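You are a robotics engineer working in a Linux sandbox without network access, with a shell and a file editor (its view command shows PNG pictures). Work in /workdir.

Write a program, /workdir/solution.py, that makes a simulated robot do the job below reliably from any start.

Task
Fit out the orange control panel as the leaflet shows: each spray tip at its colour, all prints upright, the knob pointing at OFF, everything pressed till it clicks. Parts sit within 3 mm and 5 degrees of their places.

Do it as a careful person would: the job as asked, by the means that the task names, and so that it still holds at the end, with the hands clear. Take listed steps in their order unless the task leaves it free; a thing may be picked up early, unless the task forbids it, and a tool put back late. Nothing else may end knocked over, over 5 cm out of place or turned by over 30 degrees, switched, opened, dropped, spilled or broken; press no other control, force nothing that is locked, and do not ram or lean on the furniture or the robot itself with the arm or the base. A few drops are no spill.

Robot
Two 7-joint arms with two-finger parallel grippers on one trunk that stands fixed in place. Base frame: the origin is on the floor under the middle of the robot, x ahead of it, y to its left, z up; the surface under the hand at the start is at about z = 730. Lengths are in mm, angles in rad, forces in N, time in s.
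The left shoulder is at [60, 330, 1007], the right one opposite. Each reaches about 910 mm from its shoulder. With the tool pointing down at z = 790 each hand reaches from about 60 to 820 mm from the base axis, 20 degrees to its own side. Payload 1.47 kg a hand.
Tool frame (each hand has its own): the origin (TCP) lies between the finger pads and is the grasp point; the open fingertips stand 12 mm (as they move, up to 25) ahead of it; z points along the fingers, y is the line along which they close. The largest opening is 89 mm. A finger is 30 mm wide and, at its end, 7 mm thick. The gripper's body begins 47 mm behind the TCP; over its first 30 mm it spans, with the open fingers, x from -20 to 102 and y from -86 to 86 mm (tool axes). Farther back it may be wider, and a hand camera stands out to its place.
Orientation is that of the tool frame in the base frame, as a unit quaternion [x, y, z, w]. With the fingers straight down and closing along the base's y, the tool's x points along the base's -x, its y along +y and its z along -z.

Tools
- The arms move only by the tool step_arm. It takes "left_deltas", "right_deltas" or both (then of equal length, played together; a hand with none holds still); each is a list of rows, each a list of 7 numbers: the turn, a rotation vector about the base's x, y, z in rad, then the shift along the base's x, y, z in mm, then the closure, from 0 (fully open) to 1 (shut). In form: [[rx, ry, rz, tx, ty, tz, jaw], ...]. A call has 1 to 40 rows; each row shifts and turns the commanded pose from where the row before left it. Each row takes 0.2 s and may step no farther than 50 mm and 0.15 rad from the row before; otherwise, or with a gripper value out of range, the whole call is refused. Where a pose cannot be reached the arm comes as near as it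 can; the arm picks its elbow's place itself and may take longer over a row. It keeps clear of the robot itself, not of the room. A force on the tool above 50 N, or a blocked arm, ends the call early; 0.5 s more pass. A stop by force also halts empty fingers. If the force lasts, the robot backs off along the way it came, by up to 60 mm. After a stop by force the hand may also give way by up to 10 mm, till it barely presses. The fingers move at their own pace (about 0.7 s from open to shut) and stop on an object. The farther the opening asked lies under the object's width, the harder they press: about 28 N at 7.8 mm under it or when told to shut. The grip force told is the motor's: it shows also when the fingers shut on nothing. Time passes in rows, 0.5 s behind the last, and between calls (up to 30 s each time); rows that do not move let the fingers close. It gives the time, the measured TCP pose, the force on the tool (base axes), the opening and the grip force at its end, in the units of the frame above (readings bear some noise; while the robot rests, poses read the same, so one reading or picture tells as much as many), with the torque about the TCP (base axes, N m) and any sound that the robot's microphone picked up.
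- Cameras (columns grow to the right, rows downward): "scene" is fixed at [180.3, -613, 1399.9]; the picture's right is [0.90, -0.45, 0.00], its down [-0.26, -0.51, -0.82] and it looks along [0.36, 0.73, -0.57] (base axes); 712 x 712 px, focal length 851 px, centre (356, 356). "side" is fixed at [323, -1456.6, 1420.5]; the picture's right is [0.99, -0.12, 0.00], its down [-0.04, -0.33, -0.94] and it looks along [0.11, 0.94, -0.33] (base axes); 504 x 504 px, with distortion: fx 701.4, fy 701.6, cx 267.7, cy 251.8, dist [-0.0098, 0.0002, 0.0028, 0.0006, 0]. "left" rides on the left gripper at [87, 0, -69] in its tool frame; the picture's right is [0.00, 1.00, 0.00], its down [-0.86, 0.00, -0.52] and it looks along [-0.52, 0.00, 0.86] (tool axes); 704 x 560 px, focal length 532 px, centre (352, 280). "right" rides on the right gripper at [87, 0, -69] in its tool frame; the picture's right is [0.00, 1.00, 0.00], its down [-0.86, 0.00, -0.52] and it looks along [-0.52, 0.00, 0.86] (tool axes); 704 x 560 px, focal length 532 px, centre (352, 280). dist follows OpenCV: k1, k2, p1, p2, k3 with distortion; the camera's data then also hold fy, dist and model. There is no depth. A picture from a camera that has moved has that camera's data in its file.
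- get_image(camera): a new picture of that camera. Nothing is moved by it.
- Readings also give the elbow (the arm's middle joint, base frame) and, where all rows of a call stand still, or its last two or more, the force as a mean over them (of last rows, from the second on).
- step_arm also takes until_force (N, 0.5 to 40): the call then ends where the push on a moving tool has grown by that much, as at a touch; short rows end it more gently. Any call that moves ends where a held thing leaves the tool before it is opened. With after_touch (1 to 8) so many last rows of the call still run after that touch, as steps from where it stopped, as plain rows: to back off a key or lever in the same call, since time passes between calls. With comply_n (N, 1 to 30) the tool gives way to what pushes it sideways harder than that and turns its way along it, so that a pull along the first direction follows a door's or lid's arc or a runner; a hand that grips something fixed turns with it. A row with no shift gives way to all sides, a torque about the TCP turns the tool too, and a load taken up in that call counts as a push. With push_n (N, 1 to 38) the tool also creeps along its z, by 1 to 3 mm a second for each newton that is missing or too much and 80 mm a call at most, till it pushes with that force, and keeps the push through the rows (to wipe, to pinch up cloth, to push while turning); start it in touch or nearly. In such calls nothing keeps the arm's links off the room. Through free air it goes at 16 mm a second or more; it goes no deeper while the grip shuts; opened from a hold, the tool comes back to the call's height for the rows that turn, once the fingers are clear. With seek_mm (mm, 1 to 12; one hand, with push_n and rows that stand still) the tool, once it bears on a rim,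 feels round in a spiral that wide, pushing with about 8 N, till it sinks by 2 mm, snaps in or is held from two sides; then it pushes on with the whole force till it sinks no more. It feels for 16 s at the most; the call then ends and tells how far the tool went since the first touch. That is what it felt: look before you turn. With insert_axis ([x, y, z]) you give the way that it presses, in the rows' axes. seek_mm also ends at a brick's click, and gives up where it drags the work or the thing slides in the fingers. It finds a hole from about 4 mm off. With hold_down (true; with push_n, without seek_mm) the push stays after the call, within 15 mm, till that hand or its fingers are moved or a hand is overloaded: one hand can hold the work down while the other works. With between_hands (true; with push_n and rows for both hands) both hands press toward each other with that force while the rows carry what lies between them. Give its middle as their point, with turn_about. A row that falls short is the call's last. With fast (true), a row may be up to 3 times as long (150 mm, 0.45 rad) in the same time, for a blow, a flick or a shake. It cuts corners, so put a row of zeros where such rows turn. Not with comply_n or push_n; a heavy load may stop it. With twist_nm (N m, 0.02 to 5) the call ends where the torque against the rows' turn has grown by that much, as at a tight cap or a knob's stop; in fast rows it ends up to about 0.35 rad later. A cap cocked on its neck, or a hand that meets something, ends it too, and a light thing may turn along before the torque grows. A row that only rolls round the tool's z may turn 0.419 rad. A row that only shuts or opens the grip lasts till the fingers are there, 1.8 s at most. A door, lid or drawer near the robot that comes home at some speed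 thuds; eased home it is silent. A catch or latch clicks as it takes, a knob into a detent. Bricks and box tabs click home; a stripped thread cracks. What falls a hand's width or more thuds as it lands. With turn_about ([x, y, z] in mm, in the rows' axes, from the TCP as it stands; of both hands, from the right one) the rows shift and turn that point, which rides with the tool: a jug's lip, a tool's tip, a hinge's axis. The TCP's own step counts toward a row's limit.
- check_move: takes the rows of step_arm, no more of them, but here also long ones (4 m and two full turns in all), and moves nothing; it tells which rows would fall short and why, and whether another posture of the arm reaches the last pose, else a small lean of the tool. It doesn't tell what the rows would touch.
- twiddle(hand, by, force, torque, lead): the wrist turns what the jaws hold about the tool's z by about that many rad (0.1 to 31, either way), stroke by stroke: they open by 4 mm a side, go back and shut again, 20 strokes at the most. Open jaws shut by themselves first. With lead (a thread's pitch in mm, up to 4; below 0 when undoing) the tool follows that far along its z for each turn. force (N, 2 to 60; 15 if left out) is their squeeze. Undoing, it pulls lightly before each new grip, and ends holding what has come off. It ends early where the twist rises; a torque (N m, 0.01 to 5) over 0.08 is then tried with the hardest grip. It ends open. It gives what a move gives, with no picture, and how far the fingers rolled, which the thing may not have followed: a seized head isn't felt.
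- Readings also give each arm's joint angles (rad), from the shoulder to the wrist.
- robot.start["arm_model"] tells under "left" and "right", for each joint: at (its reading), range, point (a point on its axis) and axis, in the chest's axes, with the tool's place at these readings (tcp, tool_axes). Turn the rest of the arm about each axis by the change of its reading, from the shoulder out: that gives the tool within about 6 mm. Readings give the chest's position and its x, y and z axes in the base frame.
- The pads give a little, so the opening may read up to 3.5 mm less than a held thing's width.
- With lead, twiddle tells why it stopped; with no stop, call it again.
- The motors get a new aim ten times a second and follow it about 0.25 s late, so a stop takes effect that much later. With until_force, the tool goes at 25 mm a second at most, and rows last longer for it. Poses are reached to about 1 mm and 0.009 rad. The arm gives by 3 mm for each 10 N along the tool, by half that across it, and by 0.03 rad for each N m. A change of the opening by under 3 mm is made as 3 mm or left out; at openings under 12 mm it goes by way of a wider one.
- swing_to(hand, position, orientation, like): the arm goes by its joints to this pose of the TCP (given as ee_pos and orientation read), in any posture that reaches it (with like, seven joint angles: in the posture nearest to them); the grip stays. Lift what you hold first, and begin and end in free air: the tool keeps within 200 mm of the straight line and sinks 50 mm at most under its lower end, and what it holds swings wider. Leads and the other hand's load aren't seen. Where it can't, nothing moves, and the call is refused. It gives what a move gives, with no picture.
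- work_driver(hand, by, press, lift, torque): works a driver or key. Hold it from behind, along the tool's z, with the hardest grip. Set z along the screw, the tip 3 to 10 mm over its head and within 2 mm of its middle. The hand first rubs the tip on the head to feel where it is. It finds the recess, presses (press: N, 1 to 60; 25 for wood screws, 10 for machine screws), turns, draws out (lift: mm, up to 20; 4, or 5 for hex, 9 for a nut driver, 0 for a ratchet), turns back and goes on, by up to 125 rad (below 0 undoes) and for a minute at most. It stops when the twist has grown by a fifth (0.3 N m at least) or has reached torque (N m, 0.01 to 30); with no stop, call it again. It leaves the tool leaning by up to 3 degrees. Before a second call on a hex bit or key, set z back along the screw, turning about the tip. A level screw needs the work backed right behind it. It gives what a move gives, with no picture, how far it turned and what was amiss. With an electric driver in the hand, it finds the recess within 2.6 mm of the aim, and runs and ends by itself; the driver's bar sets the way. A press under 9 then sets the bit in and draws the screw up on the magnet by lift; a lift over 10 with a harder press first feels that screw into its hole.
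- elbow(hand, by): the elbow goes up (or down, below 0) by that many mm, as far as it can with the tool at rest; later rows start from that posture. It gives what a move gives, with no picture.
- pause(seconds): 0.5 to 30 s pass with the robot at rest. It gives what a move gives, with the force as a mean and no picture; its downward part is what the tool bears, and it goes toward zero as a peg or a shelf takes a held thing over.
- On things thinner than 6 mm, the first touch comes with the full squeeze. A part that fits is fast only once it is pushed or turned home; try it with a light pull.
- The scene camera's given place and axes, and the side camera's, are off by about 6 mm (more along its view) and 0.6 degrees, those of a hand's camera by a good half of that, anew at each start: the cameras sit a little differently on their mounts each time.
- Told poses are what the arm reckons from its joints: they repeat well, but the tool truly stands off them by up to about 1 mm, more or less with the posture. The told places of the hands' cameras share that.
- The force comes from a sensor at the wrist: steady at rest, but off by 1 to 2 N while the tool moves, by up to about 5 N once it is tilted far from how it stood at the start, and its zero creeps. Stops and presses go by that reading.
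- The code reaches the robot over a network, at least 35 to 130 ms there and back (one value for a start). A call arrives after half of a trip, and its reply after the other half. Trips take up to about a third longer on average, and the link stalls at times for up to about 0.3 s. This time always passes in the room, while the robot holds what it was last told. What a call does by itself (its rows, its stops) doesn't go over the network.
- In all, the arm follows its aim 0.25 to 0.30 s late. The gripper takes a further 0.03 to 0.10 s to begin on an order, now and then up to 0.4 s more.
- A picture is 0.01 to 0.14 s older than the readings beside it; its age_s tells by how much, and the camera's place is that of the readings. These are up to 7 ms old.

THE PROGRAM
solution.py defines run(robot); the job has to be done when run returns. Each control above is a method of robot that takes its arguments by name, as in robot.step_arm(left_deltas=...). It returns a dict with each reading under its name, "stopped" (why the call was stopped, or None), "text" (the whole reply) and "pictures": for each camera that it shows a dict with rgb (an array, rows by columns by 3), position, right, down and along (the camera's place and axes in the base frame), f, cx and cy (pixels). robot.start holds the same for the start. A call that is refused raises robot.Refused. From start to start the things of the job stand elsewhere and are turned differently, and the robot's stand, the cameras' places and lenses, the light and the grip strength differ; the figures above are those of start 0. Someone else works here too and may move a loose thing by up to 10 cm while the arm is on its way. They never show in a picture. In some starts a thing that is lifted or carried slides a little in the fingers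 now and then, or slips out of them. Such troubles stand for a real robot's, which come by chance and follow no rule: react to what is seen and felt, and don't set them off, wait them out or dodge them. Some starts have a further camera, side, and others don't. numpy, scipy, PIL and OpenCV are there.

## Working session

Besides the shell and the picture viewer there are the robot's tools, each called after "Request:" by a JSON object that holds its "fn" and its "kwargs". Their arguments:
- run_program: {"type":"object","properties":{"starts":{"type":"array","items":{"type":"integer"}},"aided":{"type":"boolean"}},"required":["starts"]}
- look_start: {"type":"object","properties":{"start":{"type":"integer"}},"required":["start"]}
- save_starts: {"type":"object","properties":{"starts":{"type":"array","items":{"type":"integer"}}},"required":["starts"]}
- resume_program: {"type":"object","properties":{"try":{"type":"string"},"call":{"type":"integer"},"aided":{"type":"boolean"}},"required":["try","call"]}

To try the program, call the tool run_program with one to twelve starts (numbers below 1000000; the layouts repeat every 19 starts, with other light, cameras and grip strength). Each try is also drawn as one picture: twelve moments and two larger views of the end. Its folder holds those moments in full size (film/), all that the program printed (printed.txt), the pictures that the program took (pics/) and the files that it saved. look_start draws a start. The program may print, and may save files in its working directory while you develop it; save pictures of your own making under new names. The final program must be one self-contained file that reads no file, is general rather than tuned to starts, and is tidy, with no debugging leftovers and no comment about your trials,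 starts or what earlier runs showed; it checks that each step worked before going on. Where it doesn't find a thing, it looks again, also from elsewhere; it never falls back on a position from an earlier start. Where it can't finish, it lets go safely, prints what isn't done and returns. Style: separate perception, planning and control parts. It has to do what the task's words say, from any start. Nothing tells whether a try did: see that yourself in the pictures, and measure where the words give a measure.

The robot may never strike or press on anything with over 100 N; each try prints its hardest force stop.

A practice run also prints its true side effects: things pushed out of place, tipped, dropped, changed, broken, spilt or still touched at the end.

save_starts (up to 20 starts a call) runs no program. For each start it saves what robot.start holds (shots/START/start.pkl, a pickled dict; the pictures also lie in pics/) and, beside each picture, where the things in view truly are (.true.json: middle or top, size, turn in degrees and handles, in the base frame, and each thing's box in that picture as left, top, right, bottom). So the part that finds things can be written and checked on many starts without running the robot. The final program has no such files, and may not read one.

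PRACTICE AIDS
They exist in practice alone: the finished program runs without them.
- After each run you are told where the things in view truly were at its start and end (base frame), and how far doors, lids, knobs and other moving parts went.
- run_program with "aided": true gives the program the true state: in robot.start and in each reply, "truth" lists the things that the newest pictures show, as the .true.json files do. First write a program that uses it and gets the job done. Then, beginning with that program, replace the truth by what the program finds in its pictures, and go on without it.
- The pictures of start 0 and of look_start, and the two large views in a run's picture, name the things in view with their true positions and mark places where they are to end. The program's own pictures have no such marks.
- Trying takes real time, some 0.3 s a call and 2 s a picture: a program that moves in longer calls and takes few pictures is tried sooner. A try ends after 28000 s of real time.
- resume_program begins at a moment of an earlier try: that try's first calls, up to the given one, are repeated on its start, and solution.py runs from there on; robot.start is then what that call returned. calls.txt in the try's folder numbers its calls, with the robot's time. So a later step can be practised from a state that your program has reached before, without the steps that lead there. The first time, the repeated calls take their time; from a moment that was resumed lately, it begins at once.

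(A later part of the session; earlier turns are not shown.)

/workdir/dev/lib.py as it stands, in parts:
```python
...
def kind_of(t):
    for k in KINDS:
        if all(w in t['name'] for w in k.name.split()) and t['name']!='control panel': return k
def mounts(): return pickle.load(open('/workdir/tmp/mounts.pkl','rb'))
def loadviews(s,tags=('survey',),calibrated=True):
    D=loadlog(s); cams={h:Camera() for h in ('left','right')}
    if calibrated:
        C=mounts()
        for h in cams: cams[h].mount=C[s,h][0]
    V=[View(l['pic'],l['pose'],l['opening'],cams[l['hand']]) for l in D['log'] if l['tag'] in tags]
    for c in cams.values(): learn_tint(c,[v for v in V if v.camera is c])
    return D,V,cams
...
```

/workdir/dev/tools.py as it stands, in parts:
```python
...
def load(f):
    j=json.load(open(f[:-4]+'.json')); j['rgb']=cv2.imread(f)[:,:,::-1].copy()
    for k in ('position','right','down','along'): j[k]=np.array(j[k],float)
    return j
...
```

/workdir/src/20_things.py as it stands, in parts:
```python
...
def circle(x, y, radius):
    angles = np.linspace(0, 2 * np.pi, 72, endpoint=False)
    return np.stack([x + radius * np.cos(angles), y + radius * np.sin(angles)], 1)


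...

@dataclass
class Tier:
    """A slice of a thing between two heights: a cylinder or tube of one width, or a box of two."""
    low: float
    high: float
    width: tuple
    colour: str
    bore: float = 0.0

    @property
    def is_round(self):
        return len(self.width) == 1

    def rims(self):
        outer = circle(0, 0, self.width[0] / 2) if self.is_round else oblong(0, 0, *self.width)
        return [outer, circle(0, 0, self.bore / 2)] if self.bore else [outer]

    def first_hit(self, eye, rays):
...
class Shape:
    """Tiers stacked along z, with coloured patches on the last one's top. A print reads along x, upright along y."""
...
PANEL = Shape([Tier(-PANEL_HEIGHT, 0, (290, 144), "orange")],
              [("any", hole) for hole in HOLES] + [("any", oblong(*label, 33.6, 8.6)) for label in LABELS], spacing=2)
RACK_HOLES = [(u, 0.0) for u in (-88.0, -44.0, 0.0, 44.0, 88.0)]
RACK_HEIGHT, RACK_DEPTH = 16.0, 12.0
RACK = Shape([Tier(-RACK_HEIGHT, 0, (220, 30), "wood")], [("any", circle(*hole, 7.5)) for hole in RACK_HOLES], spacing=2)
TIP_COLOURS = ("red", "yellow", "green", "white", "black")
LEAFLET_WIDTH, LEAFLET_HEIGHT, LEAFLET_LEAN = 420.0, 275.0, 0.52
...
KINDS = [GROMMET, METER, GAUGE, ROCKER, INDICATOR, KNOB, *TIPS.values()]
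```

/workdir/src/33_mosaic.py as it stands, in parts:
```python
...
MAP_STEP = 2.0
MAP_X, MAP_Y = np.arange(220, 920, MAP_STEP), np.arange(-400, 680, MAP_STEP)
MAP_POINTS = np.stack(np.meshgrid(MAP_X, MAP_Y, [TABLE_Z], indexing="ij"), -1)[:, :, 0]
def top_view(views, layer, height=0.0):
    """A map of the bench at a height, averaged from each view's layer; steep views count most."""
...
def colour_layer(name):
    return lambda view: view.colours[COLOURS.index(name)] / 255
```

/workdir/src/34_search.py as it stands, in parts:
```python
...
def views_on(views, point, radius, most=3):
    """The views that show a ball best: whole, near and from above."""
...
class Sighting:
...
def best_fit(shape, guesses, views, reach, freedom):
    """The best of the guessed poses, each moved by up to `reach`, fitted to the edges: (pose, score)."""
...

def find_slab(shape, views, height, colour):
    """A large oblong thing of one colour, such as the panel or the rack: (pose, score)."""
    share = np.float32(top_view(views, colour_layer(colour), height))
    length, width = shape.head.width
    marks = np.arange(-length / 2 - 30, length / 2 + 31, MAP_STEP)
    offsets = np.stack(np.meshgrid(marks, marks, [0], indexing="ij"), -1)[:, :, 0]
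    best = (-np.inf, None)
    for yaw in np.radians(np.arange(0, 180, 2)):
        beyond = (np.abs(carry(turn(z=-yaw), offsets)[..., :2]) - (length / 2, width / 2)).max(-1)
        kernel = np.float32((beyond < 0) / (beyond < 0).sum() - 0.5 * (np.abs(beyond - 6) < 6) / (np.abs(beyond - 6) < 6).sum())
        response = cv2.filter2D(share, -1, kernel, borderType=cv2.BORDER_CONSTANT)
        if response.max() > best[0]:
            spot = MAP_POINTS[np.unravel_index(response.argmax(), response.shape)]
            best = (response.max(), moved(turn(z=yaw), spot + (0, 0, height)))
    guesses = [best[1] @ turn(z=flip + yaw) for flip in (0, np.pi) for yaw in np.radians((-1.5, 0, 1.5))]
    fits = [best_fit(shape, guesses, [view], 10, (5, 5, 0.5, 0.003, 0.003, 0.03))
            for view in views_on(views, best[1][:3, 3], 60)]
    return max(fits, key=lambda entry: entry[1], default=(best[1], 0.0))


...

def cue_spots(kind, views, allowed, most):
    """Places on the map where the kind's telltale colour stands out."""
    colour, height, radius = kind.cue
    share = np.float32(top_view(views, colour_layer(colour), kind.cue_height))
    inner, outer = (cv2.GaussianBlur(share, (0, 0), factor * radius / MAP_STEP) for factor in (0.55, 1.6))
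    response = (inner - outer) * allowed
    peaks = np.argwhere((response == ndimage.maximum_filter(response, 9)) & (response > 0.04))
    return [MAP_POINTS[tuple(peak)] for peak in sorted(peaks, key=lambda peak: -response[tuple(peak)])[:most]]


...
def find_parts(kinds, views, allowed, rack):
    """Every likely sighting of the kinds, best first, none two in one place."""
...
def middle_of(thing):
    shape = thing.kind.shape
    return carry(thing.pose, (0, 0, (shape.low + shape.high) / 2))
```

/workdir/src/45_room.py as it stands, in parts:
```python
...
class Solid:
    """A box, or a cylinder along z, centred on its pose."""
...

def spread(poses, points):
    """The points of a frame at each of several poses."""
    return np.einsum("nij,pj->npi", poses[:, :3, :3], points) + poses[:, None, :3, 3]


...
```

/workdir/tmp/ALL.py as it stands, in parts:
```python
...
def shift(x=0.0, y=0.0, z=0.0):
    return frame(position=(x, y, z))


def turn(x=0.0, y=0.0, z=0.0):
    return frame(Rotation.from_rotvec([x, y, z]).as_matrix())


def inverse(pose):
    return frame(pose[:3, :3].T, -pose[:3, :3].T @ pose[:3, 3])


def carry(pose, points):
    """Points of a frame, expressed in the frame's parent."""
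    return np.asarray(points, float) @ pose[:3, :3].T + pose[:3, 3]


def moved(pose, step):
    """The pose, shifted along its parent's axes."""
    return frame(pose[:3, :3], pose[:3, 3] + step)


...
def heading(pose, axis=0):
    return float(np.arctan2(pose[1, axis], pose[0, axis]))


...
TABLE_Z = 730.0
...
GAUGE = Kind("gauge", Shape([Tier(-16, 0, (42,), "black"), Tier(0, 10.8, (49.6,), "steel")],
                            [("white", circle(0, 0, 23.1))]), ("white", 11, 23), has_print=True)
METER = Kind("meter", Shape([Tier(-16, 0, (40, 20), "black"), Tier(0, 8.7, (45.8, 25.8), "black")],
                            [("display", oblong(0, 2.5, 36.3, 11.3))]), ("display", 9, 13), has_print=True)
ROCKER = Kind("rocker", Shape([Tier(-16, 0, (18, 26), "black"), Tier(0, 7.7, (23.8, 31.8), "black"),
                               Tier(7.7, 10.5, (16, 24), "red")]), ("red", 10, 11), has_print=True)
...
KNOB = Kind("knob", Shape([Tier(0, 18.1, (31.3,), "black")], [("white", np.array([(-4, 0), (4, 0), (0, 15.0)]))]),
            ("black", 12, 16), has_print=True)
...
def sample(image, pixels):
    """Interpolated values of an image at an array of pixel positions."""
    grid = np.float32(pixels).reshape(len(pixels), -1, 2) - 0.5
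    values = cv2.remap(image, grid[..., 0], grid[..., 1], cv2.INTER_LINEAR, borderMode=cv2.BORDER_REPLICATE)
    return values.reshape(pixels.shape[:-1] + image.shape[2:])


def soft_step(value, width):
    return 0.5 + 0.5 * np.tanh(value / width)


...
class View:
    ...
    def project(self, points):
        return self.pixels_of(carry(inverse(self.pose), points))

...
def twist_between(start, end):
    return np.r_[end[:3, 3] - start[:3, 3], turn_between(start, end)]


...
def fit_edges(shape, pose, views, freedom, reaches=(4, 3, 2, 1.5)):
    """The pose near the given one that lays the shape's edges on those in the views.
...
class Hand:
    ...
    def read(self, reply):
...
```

View /workdir/tmp/m1.jpg

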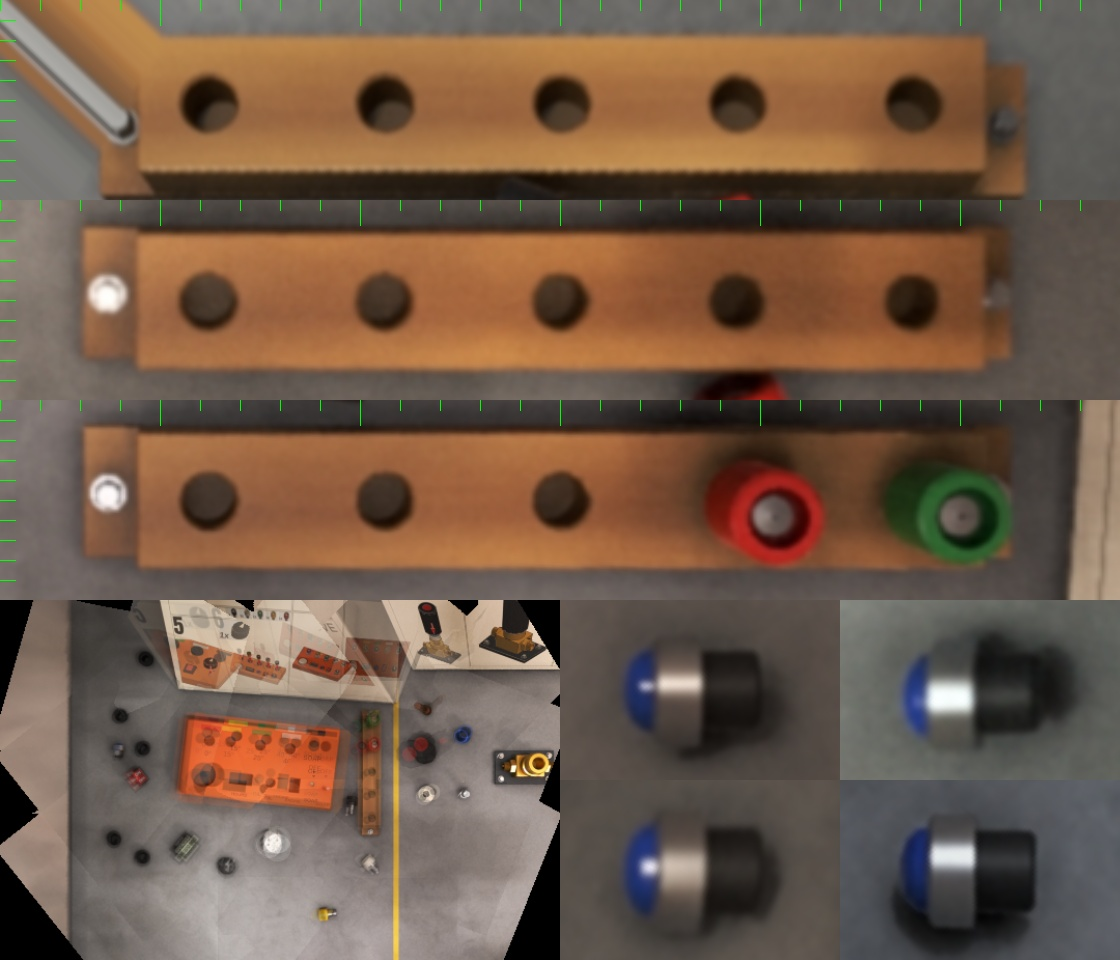

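```bash
cd /workdir; python - <<'EOF'
s=open('src/20_things.py').read()
s=s.replace('''RACK = Shape([Tier(-RACK_HEIGHT, 0, (220, 30), "wood")], [("any", circle(*hole, 7.5)) for hole in RACK_HOLES], spacing=2)''',
'''RACK = Shape([Tier(-RACK_HEIGHT, -12, (236, 34), "wood"), Tier(-12, 0, (212, 34), "wood")],
             [("any", circle(*hole, 7)) for hole in RACK_HOLES], spacing=2)''')
open('src/20_things.py','w').write(s)

s=open('src/34_search.py').read()
a=s.index('def find_slab'); b=s.index('def cue_spots')
s=s[:a]+'''def best_oblong(share, size, rim, yaws):
    """Where on a map an oblong has most of the share inside it and least in the rim round it: (response, pose)."""
    marks = np.arange(-np.ceil(max(size) / 2 / MAP_STEP) - 15, np.ceil(max(size) / 2 / MAP_STEP) + 16) * MAP_STEP
    offsets = np.stack(np.meshgrid(marks, marks, [0], indexing="ij"), -1)[:, :, 0]
    best = (-np.inf, np.eye(4))
    for yaw in np.radians(yaws):
        beyond = (np.abs(carry(turn(z=-yaw), offsets)[..., :2]) - np.divide(size, 2)).max(-1)
        inside, outside = soft_step(-beyond, 1.0), np.abs(beyond - 6) < 6
        kernel = inside / inside.sum() - rim * outside / outside.sum()
        response = cv2.filter2D(np.float32(share), -1, np.float32(kernel), borderType=cv2.BORDER_CONSTANT)
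        if response.max() > best[0]:
            best = (response.max(), moved(turn(z=yaw), MAP_POINTS[np.unravel_index(response.argmax(), response.shape)]))
    return best


def find_slab(shape, views):
    """A large oblong thing of one colour, such as the panel or the rack: (pose, score)."""
    share = top_view(views, colour_layer(shape.head.colour), -shape.low)
    rough = best_oblong(share, shape.head.width, 0.5, range(0, 180, 2))[1] @ shift(z=-shape.low)
    guesses = [rough @ shift(x=slide) @ turn(z=flip + yaw)
               for flip in (0, np.pi) for yaw in np.radians((-1.5, 0, 1.5)) for slide in (-16, 0, 16)]
    fits = [best_fit(shape, guesses, [view], 10, (5, 5, 0.5, 0.003, 0.003, 0.03))
            for view in views_on(views, rough[:3, 3], 60)]
    return max(fits, key=lambda entry: entry[1], default=(rough, 0.0))


def find_wall(views):
    """The y of the wall at the left, whose foot is a long straight edge on the table; None if there is none."""
    tones = top_view(views, lambda view: np.dstack([view.lightness, 3 * view.tones[..., 1:]]))
    seen = top_view(views, lambda view: view.free) > 0.5
    steps = np.linalg.norm(tones[:, 4:] - tones[:, :-4], axis=2) * (seen[:, 4:] & seen[:, :-4])
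    line = np.median(steps[(MAP_X > 280) & (MAP_X < 680)], 0) * (MAP_Y[2:-2] > 420)
    return MAP_Y[2:-2][np.argmax(line > 0.8 * line.max())] if line.max() > 0.08 else None


def find_leaflets(views):
    """Poses of the middles of the leaflets' feet, where the table gives way to paper; x points behind them."""
    paper = ndimage.uniform_filter1d(top_view(views, colour_layer("white")), 3, axis=0)
    seen = top_view(views, lambda view: view.free) > 0.5
    rise = (np.roll(paper, -2, 0) - np.roll(paper, 2, 0) - 0.3) * seen * ((MAP_X > 600) & (MAP_X < 900))[:, None]
    leaflets = []
    for _ in range(3):
        response, pose = best_oblong(rise, (MAP_STEP, LEAFLET_WIDTH), 0, np.arange(-15, 15.1, 0.5))
        if response < 0.06:
            break
        leaflets.append(pose)
        rise[np.abs(carry(inverse(pose), MAP_POINTS)[..., 1]) < LEAFLET_WIDTH / 2] = -0.3
    return leaflets


'''+s[b:]
open('src/34_search.py','w').write(s)

s=open('src/45_room.py').read()
a=s.index('@dataclass\nclass Room'); b=s.index('def spread(')
s=s[:a]+'''@dataclass
class Room:
    """The wall at the left and the leaflets at the back. Until they are seen, they are taken to be close."""
    wall_y: float = 490.0
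    leaflets: list = field(default_factory=lambda: [shift(710, y, TABLE_Z) for y in (-400, 0, 400)])

    def distance(self, points):
        nearest = self.wall_y - points[..., 1]
        for leaflet in self.leaflets:
            x, y, z = np.moveaxis(carry(inverse(leaflet), points), -1, 0)
            ahead = z * np.sin(LEAFLET_LEAN) - x * np.cos(LEAFLET_LEAN)
            beside, above = np.abs(y) - LEAFLET_WIDTH / 2 - 5, z - LEAFLET_HEIGHT
            nearest = np.minimum(nearest, np.maximum.reduce([ahead, beside, above]))
        return nearest


'''+s[b:]
open('src/45_room.py','w').write(s)
s=open('src/33_mosaic.py').read()
s=s.replace("np.arange(-400, 680, MAP_STEP)","np.arange(-440, 680, MAP_STEP)")
open('src/33_mosaic.py','w').write(s)
EOF
cat > tmp/b1.py <<'EOF'
exec(open('dev/lib.py').read())
TR=pickle.load(open('tmp/truth.pkl','rb'))
for s in map(int,sys.argv[1:]):
    D,V,cams=loadviews(s,calibrated=False); t=time.time()
    P,ps=find_slab(PANEL,V); e=twist_between(TR[s][0][1],P)
    C=mounts()
    for h in cams: cams[h].mount=C[s,h][0]
    P=C[s,'left'][1]
    R,rs=find_slab(RACK,V); wall=find_wall(V); leaf=find_leaflets(V)
    room=Room(wall,leaf)
    allowed=(room.distance(MAP_POINTS)>8)&(Solid(P,(145,72,99)).distance(MAP_POINTS)>5)&(MAP_POINTS[...,1]>R[1,3]-210)
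    S=find_parts(KINDS,V,allowed,R); line=''
    pickle.dump((P,R,wall,leaf,[(x.kind.name,x.pose,x.score) for x in S]),open(f'tmp/scene{s}.pkl','wb'))
    print(s,'p%.2f'%ps,'rack %.2f'%rs,R[:2,3].round(1),round(np.degrees(heading(R)),1),wall,[(*l[:2,3].astype(int).tolist(),round(np.degrees(heading(l)),1).item()) for l in leaf])
    used=set()
    for n,p in TR[s][1:]:
        k=[k for k in KINDS if k.name==n][0]; m=middle_of(Sighting(k,p,0))
        c=[x for x in S if x.kind is k and np.linalg.norm(middle_of(x)-m)<7]
        if not c: line+=f' MISSED({n},{m.round()})'; continue
        used.add(id(c[0]))
        if c[0].score<.5: line+=' %s%d'%(n[:2],100*c[0].score)
    print('   ',line,'| false',[(x.kind.name,round(x.score,2),middle_of(x)[:2].round().tolist()) for x in S if id(x) not in used][:1],'%.0fs'%(time.time()-t),flush=True)
EOF
export OMP_NUM_THREADS=1; (python tmp/b1.py 0 1 2 3 4 5 6 7 8 > tmp/o1.txt 2>&1 & python tmp/b1.py 9 10 11 12 13 14 15 16 17 18 > tmp/o2.txt 2>&1; wait); cat tmp/o1.txt tmp/o2.txt
```

```text
0 p0.80 rack 0.41 [585.1 -84.8] 0.2 496.0 [(764, 58, 1.0), (784, -376, -0.5)]
     ye49 gr49 bl48 in39 | false [('black tip', 0.35, [611.0, -210.0])] 18s
1 p0.79 rack 0.53 [585.3 -35.2] 179.9 546.0 [(734, 126, -3.5), (786, -324, 0.0)]
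     bl45 in41 | false [('black tip', 0.29, [602.0, -148.0])] 17s
2 p0.82 rack 0.53 [635.9 -84.7] 0.2 496.0 [(834, 136, -1.0), (836, -378, 0.0)]
     kn39 | false [('black tip', 0.42, [228.0, -230.0])] 17s
3 p0.86 rack 0.58 [584.9 -84.4] -180.0 496.0 [(778, 132, -2.0), (784, -378, -0.5)]
     bl49 in49 | false [('black tip', 0.31, [602.0, -198.0])] 17s
4 p0.84 rack 0.50 [634.7 -35.5] 179.9 546.0 [(826, 146, 1.5), (836, -326, 0.0)]
     in43 | false [('black tip', 0.47, [226.0, -233.0])] 17s
5 p0.85 rack 0.55 [635.5 -86.2] -0.1 496.0 [(836, 116, 0.0), (836, -378, 0.0)]
     re49 in42 | false [('black tip', 0.45, [227.0, -234.0])] 17s
6 p0.84 rack 0.47 [585.2 -85.7] -179.9 496.0 [(786, 118, 0.0), (784, -378, -0.5)]
     | false [('red tip', 0.32, [713.0, 234.0])] 18s
7 p0.85 rack 0.47 [585.3  14.4] -180.0 594.0 [(780, 326, 0.0), (786, -274, 0.0)]
     in48 | false [('black tip', 0.26, [602.0, -99.0])] 18s
8 p0.75 rack 0.48 [634.8 -34.5] -179.9 544.0 [(824, 198, 1.0), (836, -326, 0.0)]
     in47 | false [('black tip', 0.46, [232.0, -16.0])] 16s
9 p0.82 rack 0.55 [636. -86.] -180.0 496.0 [(826, 108, 2.0), (836, -378, 0.0)]
     gr46 bl40 in44 | false [('black tip', 0.26, [675.0, -198.0])] 17s
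10 p0.77 rack 0.45 [585.  -84.9] 0.1 496.0 [(784, 118, 0.5), (784, -378, -0.5)]
     gr44 in33 | false [('black tip', 0.39, [514.0, 426.0])] 16s
11 p0.86 rack 0.49 [585.  -84.3] 180.0 496.0 [(786, 116, 0.5), (784, -378, -0.5)]
     bl38 in45 | false [('black tip', 0.31, [604.0, -201.0])] 17s
12 p0.85 rack 0.46 [635.1 -35.4] 180.0 546.0 [(836, 168, 0.5), (836, -328, 0.0)]
     gr33 bl48 in45 | false [('white tip', 0.26, [595.0, -142.0])] 18s
13 p0.82 rack 0.48 [585.1 -35.3] 179.9 546.0 [(784, 212, 1.5), (784, -326, -0.5)]
     ye49 gr46 bl48 me48 in48 | false [('white tip', 0.25, [889.0, 468.0])] 17s
14 p0.86 rack 0.45 [586.1 -85.2] 180.0 496.0 [(786, 134, 0.0), (784, -380, -0.5)]
     in43 | false [('white tip', 0.39, [925.0, 359.0])] 17s
15 p0.83 rack 0.43 [585.9 -84.7] 0.0 496.0 [(782, 120, 0.0), (786, -378, 0.0)]
     gr49 bl38 in44 | false [('yellow tip', 0.29, [863.0, -151.0])] 18s
16 p0.86 rack 0.44 [585.2 -83.9] 180.0 496.0 [(784, 114, 0.0), (784, -378, -0.5)]
     gr47 in40 | false [('black tip', 0.38, [361.0, 28.0])] 18s
17 p0.88 rack 0.46 [585.2 -35.5] 179.9 546.0 [(770, 154, 2.5), (784, -326, -0.5)]
     gr48 | false [('white tip', 0.27, [916.0, 423.0])] 17s
18 p0.87 rack 0.50 [584.5 -84.5] 179.8 496.0 [(782, 126, -0.5), (784, -378, -0.5)]
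     gr48 bl38 | false [('black tip', 0.31, [608.0, -209.0])] 16s
```

```bash
cd /workdir; cat > tmp/b3.py <<'EOF'
exec(open('dev/lib.py').read())
TR=pickle.load(open('tmp/truth.pkl','rb'))
def ortho(v,P,r,sc):
    xs,ys=np.meshgrid(np.arange(-r,r,1/sc)+.5/sc,np.arange(r,-r,-1/sc)-.5/sc)
    return sample(v.rgb,v.project(carry(P,np.stack([xs,ys,0*xs],-1))))
acc={}
for s in range(19):
    D,V,cams=loadviews(s,('survey','panel'))
    for k in (GAUGE,ROCKER,METER,KNOB):
        p=[p for n,p in TR[s] if n==k.name][0]; t=[t for t in D['truth'] if kind_of(t) is k][0]
        for v in views_on(V,p[:3,3],k.shape.radius,2):
            q=fit_edges(k.shape,p,[v],(2,2,.01,1e-4,1e-4,1e-4),(2,1.5)).pose
            q=shift(*q[:3,3])@turn(z=np.radians(t['yaw']))@shift(z=k.shape.high)
            r=25 if k in (GAUGE,METER) else 50/3
            im=ortho(v,q,r,200/r)[:400,:400]; acc.setdefault(k.name,[]).append(im/np.percentile(im,98))
ims=[]
for k,a in acc.items():
    im=(np.mean(a,0).clip(0,1)*255).astype(np.uint8)[...,::-1].copy(); r=25 if k in ('gauge','meter') else 50/3
    for m in range(-25,26,5):
        u=int(200+m*200/r); cv2.line(im,(u,0),(u,12),(0,255,0)); cv2.line(im,(0,u),(12,u),(0,255,0))
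    ims.append(im)
cv2.imwrite('tmp/m1.jpg',np.hstack(ims))
EOF
python tmp/b3.py
```

```text
(no output)
```

View /workdir/tmp/m1.jpg

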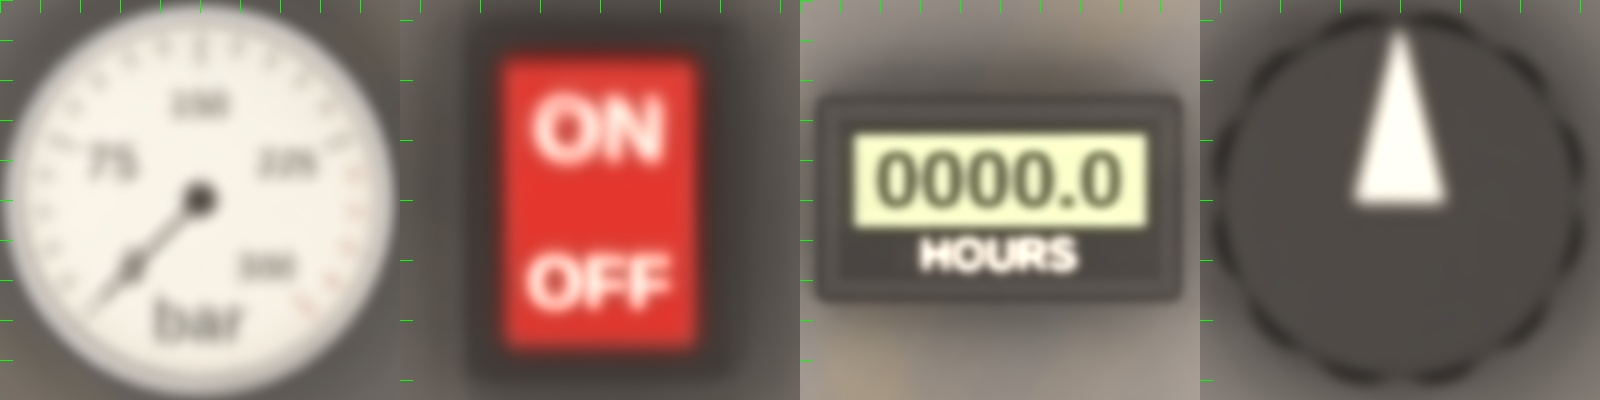

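```bash
cd /workdir && ls -la . src dev tmp | head -100 && wc -l src/*.py && cat src/10_geometry.py src/20_things.py
```

```text
.:
total 60
drwxr-xr-x  9 agent agent  4096 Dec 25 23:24 .
drwxr-xr-x 22 root  root   4096 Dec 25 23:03 ..
drwxr-xr-x  2 agent agent  4096 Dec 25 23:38 dev
drwxr-xr-x  2 agent agent  4096 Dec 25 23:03 pics
drwxr-xr-x 29 agent agent  4096 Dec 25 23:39 runs
drwxr-xr-x 21 agent agent  4096 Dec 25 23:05 shots
-rw-r--r--  1 agent agent 21250 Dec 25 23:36 solution.py
drwxr-xr-x  2 agent agent  4096 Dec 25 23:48 src
drwxr-xr-x  3 agent agent  4096 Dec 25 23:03 start0
drwxr-xr-x  2 agent agent  4096 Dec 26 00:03 tmp

dev:
total 32
drwxr-xr-x 2 agent agent 4096 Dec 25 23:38 .
drwxr-xr-x 9 agent agent 4096 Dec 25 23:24 ..
-rw-r--r-- 1 agent agent 1649 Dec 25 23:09 base.py
-rw-r--r-- 1 agent agent 1822 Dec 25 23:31 collect.py
-rw-r--r-- 1 agent agent 2996 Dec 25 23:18 kin0.py
-rw-r--r-- 1 agent agent 1325 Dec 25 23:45 lib.py
-rw-r--r-- 1 agent agent  625 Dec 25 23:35 t16.py
-rw-r--r-- 1 agent agent 1433 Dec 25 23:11 tools.py

src:
total 80
drwxr-xr-x 2 agent agent 4096 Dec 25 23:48 .
drwxr-xr-x 9 agent agent 4096 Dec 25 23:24 ..
-rw-r--r-- 1 agent agent 2497 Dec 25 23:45 10_geometry.py
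-rw-r--r-- 1 agent agent 9079 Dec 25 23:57 20_things.py
-rw-r--r-- 1 agent agent 9282 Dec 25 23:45 30_views.py
-rw-r--r-- 1 agent agent 1196 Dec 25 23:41 32_calib.py
-rw-r--r-- 1 agent agent 1343 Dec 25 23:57 33_mosaic.py
-rw-r--r-- 1 agent agent 8439 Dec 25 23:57 34_search.py
-rw-r--r-- 1 agent agent 5627 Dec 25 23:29 40_kinematics.py
-rw-r--r-- 1 agent agent 7183 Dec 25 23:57 45_room.py
-rw-r--r-- 1 agent agent 4293 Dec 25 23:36 60_control.py

tmp:
total 744
drwxr-xr-x 2 agent agent   4096 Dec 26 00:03 .
drwxr-xr-x 9 agent agent   4096 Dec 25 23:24 ..
-rw-r--r-- 1 agent agent  48939 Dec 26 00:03 ALL.py
-rw-r--r-- 1 agent agent    298 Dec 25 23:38 a1.py
-rw-r--r-- 1 agent agent   1878 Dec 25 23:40 a2.py
-rw-r--r-- 1 agent agent   1339 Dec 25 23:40 a3.py
-rw-r--r-- 1 agent agent   1114 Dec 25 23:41 a4.py
-rw-r--r-- 1 agent agent    843 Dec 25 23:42 a5.py
-rw-r--r-- 1 agent agent   1504 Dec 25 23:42 a6.py
-rw-r--r-- 1 agent agent   3141 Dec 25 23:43 a7.py
-rw-r--r-- 1 agent agent   2889 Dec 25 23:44 a8.py
-rw-r--r-- 1 agent agent    478 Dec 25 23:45 a9.py
-rw-r--r-- 1 agent agent   1363 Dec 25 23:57 b1.py
-rw-r--r-- 1 agent agent   1130 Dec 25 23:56 b2.py
-rw-r--r-- 1 agent agent   1153 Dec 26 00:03 b3.py
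-rw-r--r-- 1 agent agent    969 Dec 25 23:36 crops.py
-rw-r--r-- 1 agent agent   1325 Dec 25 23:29 dbg.py
-rw-r--r-- 1 agent agent   4645 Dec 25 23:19 lib0.py
-rw-r--r-- 1 agent agent   7593 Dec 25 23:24 lib1.py
-rw-r--r-- 1 agent agent  72163 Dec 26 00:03 m1.jpg
-rw-r--r-- 1 agent agent 299248 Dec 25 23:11 m2.jpg
-rw-r--r-- 1 agent agent    677 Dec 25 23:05 mont.py
-rw-r--r-- 1 agent agent  12597 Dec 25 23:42 mounts.pkl
-rw-r--r-- 1 agent agent   1293 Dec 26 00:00 o1.txt
-rw-r--r-- 1 agent agent   1487 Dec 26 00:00 o2.txt
-rw-r--r-- 1 agent agent   6979 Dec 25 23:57 scene0.pkl
-rw-r--r-- 1 agent agent   6806 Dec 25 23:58 scene1.pkl
-rw-r--r-- 1 agent agent   7671 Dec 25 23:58 scene10.pkl
-rw-r--r-- 1 agent agent   7325 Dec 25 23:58 scene11.pkl
-rw-r--r-- 1 agent agent   8363 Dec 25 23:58 scene12.pkl
-rw-r--r-- 1 agent agent   7671 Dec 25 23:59 scene13.pkl
-rw-r--r-- 1 agent agent   7498 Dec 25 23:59 scene14.pkl
-rw-r--r-- 1 agent agent   6806 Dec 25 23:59 scene15.pkl
-rw-r--r-- 1 agent agent   7325 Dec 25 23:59 scene16.pkl
-rw-r--r-- 1 agent agent   7498 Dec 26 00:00 scene17.pkl
-rw-r--r-- 1 agent agent   7325 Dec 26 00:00 scene18.pkl
-rw-r--r-- 1 agent agent   8017 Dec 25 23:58 scene2.pkl
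-rw-r--r-- 1 agent agent   7152 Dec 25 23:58 scene3.pkl
-rw-r--r-- 1 agent agent   8882 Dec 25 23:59 scene4.pkl
-rw-r--r-- 1 agent agent   8190 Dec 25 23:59 scene5.pkl
-rw-r--r-- 1 agent agent   7152 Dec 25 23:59 scene6.pkl
-rw-r--r-- 1 agent agent   6806 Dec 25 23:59 scene7.pkl
-rw-r--r-- 1 agent agent   9055 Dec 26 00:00 scene8.pkl
-rw-r--r-- 1 agent agent   7844 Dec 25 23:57 scene9.pkl
-rw-r--r-- 1 agent agent    445 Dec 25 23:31 sv.py
-rw-r--r-- 1 agent agent  50223 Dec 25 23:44 truth.pkl
   91 src/10_geometry.py
  182 src/20_things.py
  185 src/30_views.py
   25 src/32_calib.py
   34 src/33_mosaic.py
  163 src/34_search.py
  103 src/40_kinematics.py
  151 src/45_room.py
   96 src/60_control.py
 1030 total
"""Fit out the orange control panel in the leaflet's order.

Sections: geometry, the things of the job, perception, planning, control, the job.
Lengths are in mm, angles in rad, forces in N. Poses are 4 x 4 matrices.
"""
import itertools
from dataclasses import dataclass, field
from functools import cached_property

import cv2
import numpy as np
from scipy import ndimage
from scipy.optimize import least_squares
from scipy.spatial.transform import Rotation

# =============================================================================
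# Geometry
# =============================================================================

UP = np.array([0.0, 0.0, 1.0])


def unit(v):
    v = np.asarray(v, float)
    return v / np.maximum(np.linalg.norm(v, axis=-1, keepdims=True), 1e-9)


def wrap(angle):
    return (angle + np.pi) % (2 * np.pi) - np.pi


def frame(rotation=np.eye(3), position=(0, 0, 0)):
    pose = np.eye(4)
    pose[:3, :3] = rotation
    pose[:3, 3] = position
    return pose


def shift(x=0.0, y=0.0, z=0.0):
    return frame(position=(x, y, z))


def turn(x=0.0, y=0.0, z=0.0):
    return frame(Rotation.from_rotvec([x, y, z]).as_matrix())


def inverse(pose):
    return frame(pose[:3, :3].T, -pose[:3, :3].T @ pose[:3, 3])


def carry(pose, points):
    """Points of a frame, expressed in the frame's parent."""
    return np.asarray(points, float) @ pose[:3, :3].T + pose[:3, 3]


def moved(pose, step):
    """The pose, shifted along its parent's axes."""
    return frame(pose[:3, :3], pose[:3, 3] + step)


def turn_between(start, end):
    """Rotation vector, in the parent's axes, from one pose to another."""
    return Rotation.from_matrix(end[:3, :3] @ start[:3, :3].T).as_rotvec()


def swing_onto(a, b):
    """The least rotation that takes direction a to direction b."""
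    a, b = unit(a), unit(b)
    axis = np.cross(a, b)
    return Rotation.from_rotvec(unit(axis) * np.arctan2(np.linalg.norm(axis), a @ b)).as_matrix()


def heading(pose, axis=0):
    return float(np.arctan2(pose[1, axis], pose[0, axis]))


def gap_xy(a, b):
    return float(np.linalg.norm(a[:2, 3] - b[:2, 3]))


TOOL_DOWN = turn(y=np.pi)
TABLE_Z = 730.0
CAMERA_MOUNT = frame(np.array([[0, 1, 0], [-0.8557, 0, -0.5175], [-0.5175, 0, 0.8557]]).T, (87, 0, -69))
FULL_OPENING = 88.8


def fingertip_reach(opening):
    """How far the fingertips stand ahead of the TCP; the linkage swings them forward as it shuts."""
    return float(np.sqrt(55.0 ** 2 - (opening / 2 - 8.6) ** 2) - 30.2)


# =============================================================================
# The things of the job
# =============================================================================

COLOURS = ("table", "black", "white", "steel", "red", "yellow", "green", "blue", "orange", "wood", "display", "any")


def circle(x, y, radius):
    angles = np.linspace(0, 2 * np.pi, 72, endpoint=False)
    return np.stack([x + radius * np.cos(angles), y + radius * np.sin(angles)], 1)


def oblong(x, y, width, height):
    return np.array([(-1, -1), (1, -1), (1, 1), (-1, 1)]) * (width / 2, height / 2) + (x, y)


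def along_polygon(corners, spacing):
    """Evenly spaced points on a closed polygon, with its direction at each."""
    sides = np.roll(corners, -1, 0) - corners
    ends = np.cumsum(np.linalg.norm(sides, axis=1))
    count = max(8, round(ends[-1] / spacing))
    places = (np.arange(count) + 0.5) * ends[-1] / count
    side = np.searchsorted(ends, places)
    directions = unit(sides[side])
    return corners[side] + sides[side] - directions * (ends[side] - places)[:, None], directions


@dataclass
class Tier:
    """A slice of a thing between two heights: a cylinder or tube of one width, or a box of two."""
    low: float
    high: float
    width: tuple
    colour: str
    bore: float = 0.0

    @property
    def is_round(self):
        return len(self.width) == 1

    def rims(self):
        outer = circle(0, 0, self.width[0] / 2) if self.is_round else oblong(0, 0, *self.width)
        return [outer, circle(0, 0, self.bore / 2)] if self.bore else [outer]

    def first_hit(self, eye, rays):
        """How far along each ray from the eye the tier is met; inf where it is missed."""
        def slab(axis, low, high):
            ends = (np.array([[low], [high]]) - eye[axis]) / (rays[:, axis] + 1e-12)
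            return ends.min(0), ends.max(0)

        def tube(radius):
            a, b = (rays[:, :2] ** 2).sum(1) + 1e-12, rays[:, :2] @ eye[:2]
            square = b * b - a * (eye[:2] @ eye[:2] - radius ** 2)
            root = np.where(square > 0, np.sqrt(np.abs(square)), -np.inf)
            return (-b - root) / a, (-b + root) / a

        spans = [slab(2, self.low, self.high)]
        spans += [tube(self.width[0] / 2)] if self.is_round else [slab(i, -w / 2, w / 2) for i, w in enumerate(self.width)]
        enter, leave = np.max([s[0] for s in spans], 0), np.min([s[1] for s in spans], 0)
        if self.bore:
            into, out = tube(self.bore / 2)
            enter = np.where((enter > into) & (enter < out), out, enter)
        return np.where((enter < leave) & (enter > 0), enter, np.inf)


class Shape:
    """Tiers stacked along z, with coloured patches on the last one's top. A print reads along x, upright along y."""

    def __init__(self, tiers, patches=(), spacing=1.2):
        self.tiers, self.patches, self.spacing = list(tiers), list(patches), spacing
        self.low, self.high = min(t.low for t in tiers), max(t.high for t in tiers)
        self.head = max(tiers, key=lambda tier: tier.width[0])
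        self.radius = float(np.linalg.norm(self.head.width) / 2)
        self.paint = np.full((round(8 * self.radius) + 1,) * 2, COLOURS.index(tiers[-1].colour), np.uint8)
        for colour, corners in patches:
            cv2.fillPoly(self.paint, [np.int32(np.round((corners + self.radius) * 4))], COLOURS.index(colour))
        loops = [(rim, z) for tier in tiers for rim in tier.rims() for z in (tier.low, tier.high)]
        loops += [(corners, tiers[-1].high) for _, corners in patches]
        lines = [(*along_polygon(corners, spacing), z) for corners, z in loops]
        points = np.vstack([np.c_[xy, np.full(len(xy), z)] for xy, _, z in lines])
        tangents = np.vstack([np.c_[direction, np.zeros(len(direction))] for _, direction, _ in lines])
        once = np.unique(points.round(2), axis=0, return_index=True)[1]
        self.rim_points, self.rim_tangents = points[once], tangents[once]

    def cast(self, eye, rays):
        """For rays in the shape's frame: the distance to it, and the colour met (-1 for none)."""
        hits = np.array([tier.first_hit(eye, rays) for tier in self.tiers])
        distance = hits.min(0)
        met = np.isfinite(distance)
        colours = np.where(met, np.array([COLOURS.index(tier.colour) for tier in self.tiers])[hits.argmin(0)], -1)
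        points = eye + rays * np.where(met, distance, 0)[:, None]
        on_top = met & (np.abs(points[:, 2] - self.tiers[-1].high) < 1e-4) & (hits.argmin(0) == len(hits) - 1)
        column, row = np.round((points[on_top, :2] + self.radius) * 4).astype(int).T
        colours[on_top] = self.paint[row, column]
        return distance, colours

    def edges(self, eye):
        """The edges that show from the eye, as (points, tangents) in the shape's frame."""
        points, tangents = [self.rim_points], [self.rim_tangents]
        for tier in self.tiers:
            if tier.is_round:
                radius = tier.width[0] / 2
                spread_angle = np.arccos(min(1.0, radius / max(np.hypot(*eye[:2]), 1e-6)))
                angles = np.arctan2(eye[1], eye[0]) + np.array([-1, 1]) * spread_angle
                feet = radius * np.c_[np.cos(angles), np.sin(angles)]
            else:
                feet = tier.rims()[0]
            heights = np.arange(tier.low + self.spacing, tier.high - self.spacing / 2, self.spacing)
            points.append(np.array([(*foot, z) for foot in feet for z in heights]).reshape(-1, 3))
            tangents.append(np.tile(UP, (len(points[-1]), 1)))
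        points, tangents = np.vstack(points), np.vstack(tangents)
        rays = unit(points - eye)
        shown = self.cast(eye, rays)[0] > np.linalg.norm(points - eye, axis=1) - 1.0
        shown &= np.abs((rays * tangents).sum(1)) < 0.95
        return points[shown], tangents[shown]


PANEL_HEIGHT = 34.0
TIP_HOLES = [(u, 40.0) for u in (-104.0, -52.0, 0.0, 52.0, 104.0)]
LABELS = [(u * 1.004, 62.2) for u, _ in TIP_HOLES]
SEATS = {"gauge": (-102.0, -34.0), "meter": (-36.0, -34.0), "indicator": (16.0, -34.0),
         "rocker": (58.0, -34.0), "knob": (110.0, -34.0)}
HOLES = [circle(*hole, 9.25) for hole in TIP_HOLES] + [
    circle(*SEATS["gauge"], 21.3), oblong(*SEATS["meter"], 40.5, 20.5),
    circle(*SEATS["indicator"], 8.3), oblong(*SEATS["rocker"], 18.5, 26.5)]
PANEL = Shape([Tier(-PANEL_HEIGHT, 0, (290, 144), "orange")],
              [("any", hole) for hole in HOLES] + [("any", oblong(*label, 33.6, 8.6)) for label in LABELS], spacing=2)
RACK_HOLES = [(u, 0.0) for u in (-88.0, -44.0, 0.0, 44.0, 88.0)]
RACK_HEIGHT, RACK_DEPTH = 16.0, 12.0
RACK = Shape([Tier(-RACK_HEIGHT, -12, (236, 34), "wood"), Tier(-12, 0, (212, 34), "wood")],
             [("any", circle(*hole, 7)) for hole in RACK_HOLES], spacing=2)
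TIP_COLOURS = ("red", "yellow", "green", "white", "black")

LEAFLET_WIDTH, LEAFLET_HEIGHT, LEAFLET_LEAN = 420.0, 275.0, 0.52


@dataclass(eq=False)
class Kind:
    """A kind of part. Its origin lies on its axis, at the shoulder that comes to rest on the panel.

    `cue` is a patch of colour that gives it away: (colour, height on its axis, radius).
    """
    name: str
    shape: Shape
    cue: tuple
    count: int = 1
    has_print: bool = False
    lies: bool = False

    @property
    def standing(self):
        return shift(z=-self.shape.low)

    @property
    def lying(self):
        return shift(z=self.shape.head.width[0] / 2) @ turn(y=np.pi / 2)

    @property
    def rests(self):
        return [self.lying if self.lies else self.standing]

    @property
    def cue_height(self):
        return carry(self.rests[0], (0, 0, self.cue[1]))[2]


GROMMET = Kind("grommet", Shape([Tier(-7, 0, (18,), "black", 12.1), Tier(0, 7.6, (26,), "black", 12.1)]),
               ("black", 4, 13), count=5)
GAUGE = Kind("gauge", Shape([Tier(-16, 0, (42,), "black"), Tier(0, 10.8, (49.6,), "steel")],
                            [("white", circle(0, 0, 23.1))]), ("white", 11, 23), has_print=True)
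METER = Kind("meter", Shape([Tier(-16, 0, (40, 20), "black"), Tier(0, 8.7, (45.8, 25.8), "black")],
                            [("display", oblong(0, 2.5, 36.3, 11.3))]), ("display", 9, 13), has_print=True)
ROCKER = Kind("rocker", Shape([Tier(-16, 0, (18, 26), "black"), Tier(0, 7.7, (23.8, 31.8), "black"),
                               Tier(7.7, 10.5, (16, 24), "red")]), ("red", 10, 11), has_print=True)
INDICATOR = Kind("indicator", Shape([Tier(-14, 0, (16,), "black"), Tier(0, 7.8, (22,), "steel"),
                                     Tier(7.8, 10.7, (15,), "blue")]), ("blue", 10, 6), lies=True)
KNOB = Kind("knob", Shape([Tier(0, 18.1, (31.3,), "black")], [("white", np.array([(-4, 0), (4, 0), (0, 15.0)]))]),
            ("black", 12, 16), has_print=True)
TIPS = {colour: Kind(f"{colour} tip", Shape([Tier(-17.8, 0, (11.5,), "steel"), Tier(0, 11, (14.3,), "steel"),
                                             Tier(0, 14.9, (21.9,), colour, 14.3)]), (colour, 8, 10), lies=True)
        for colour in TIP_COLOURS}
KINDS = [GROMMET, METER, GAUGE, ROCKER, INDICATOR, KNOB, *TIPS.values()]
```

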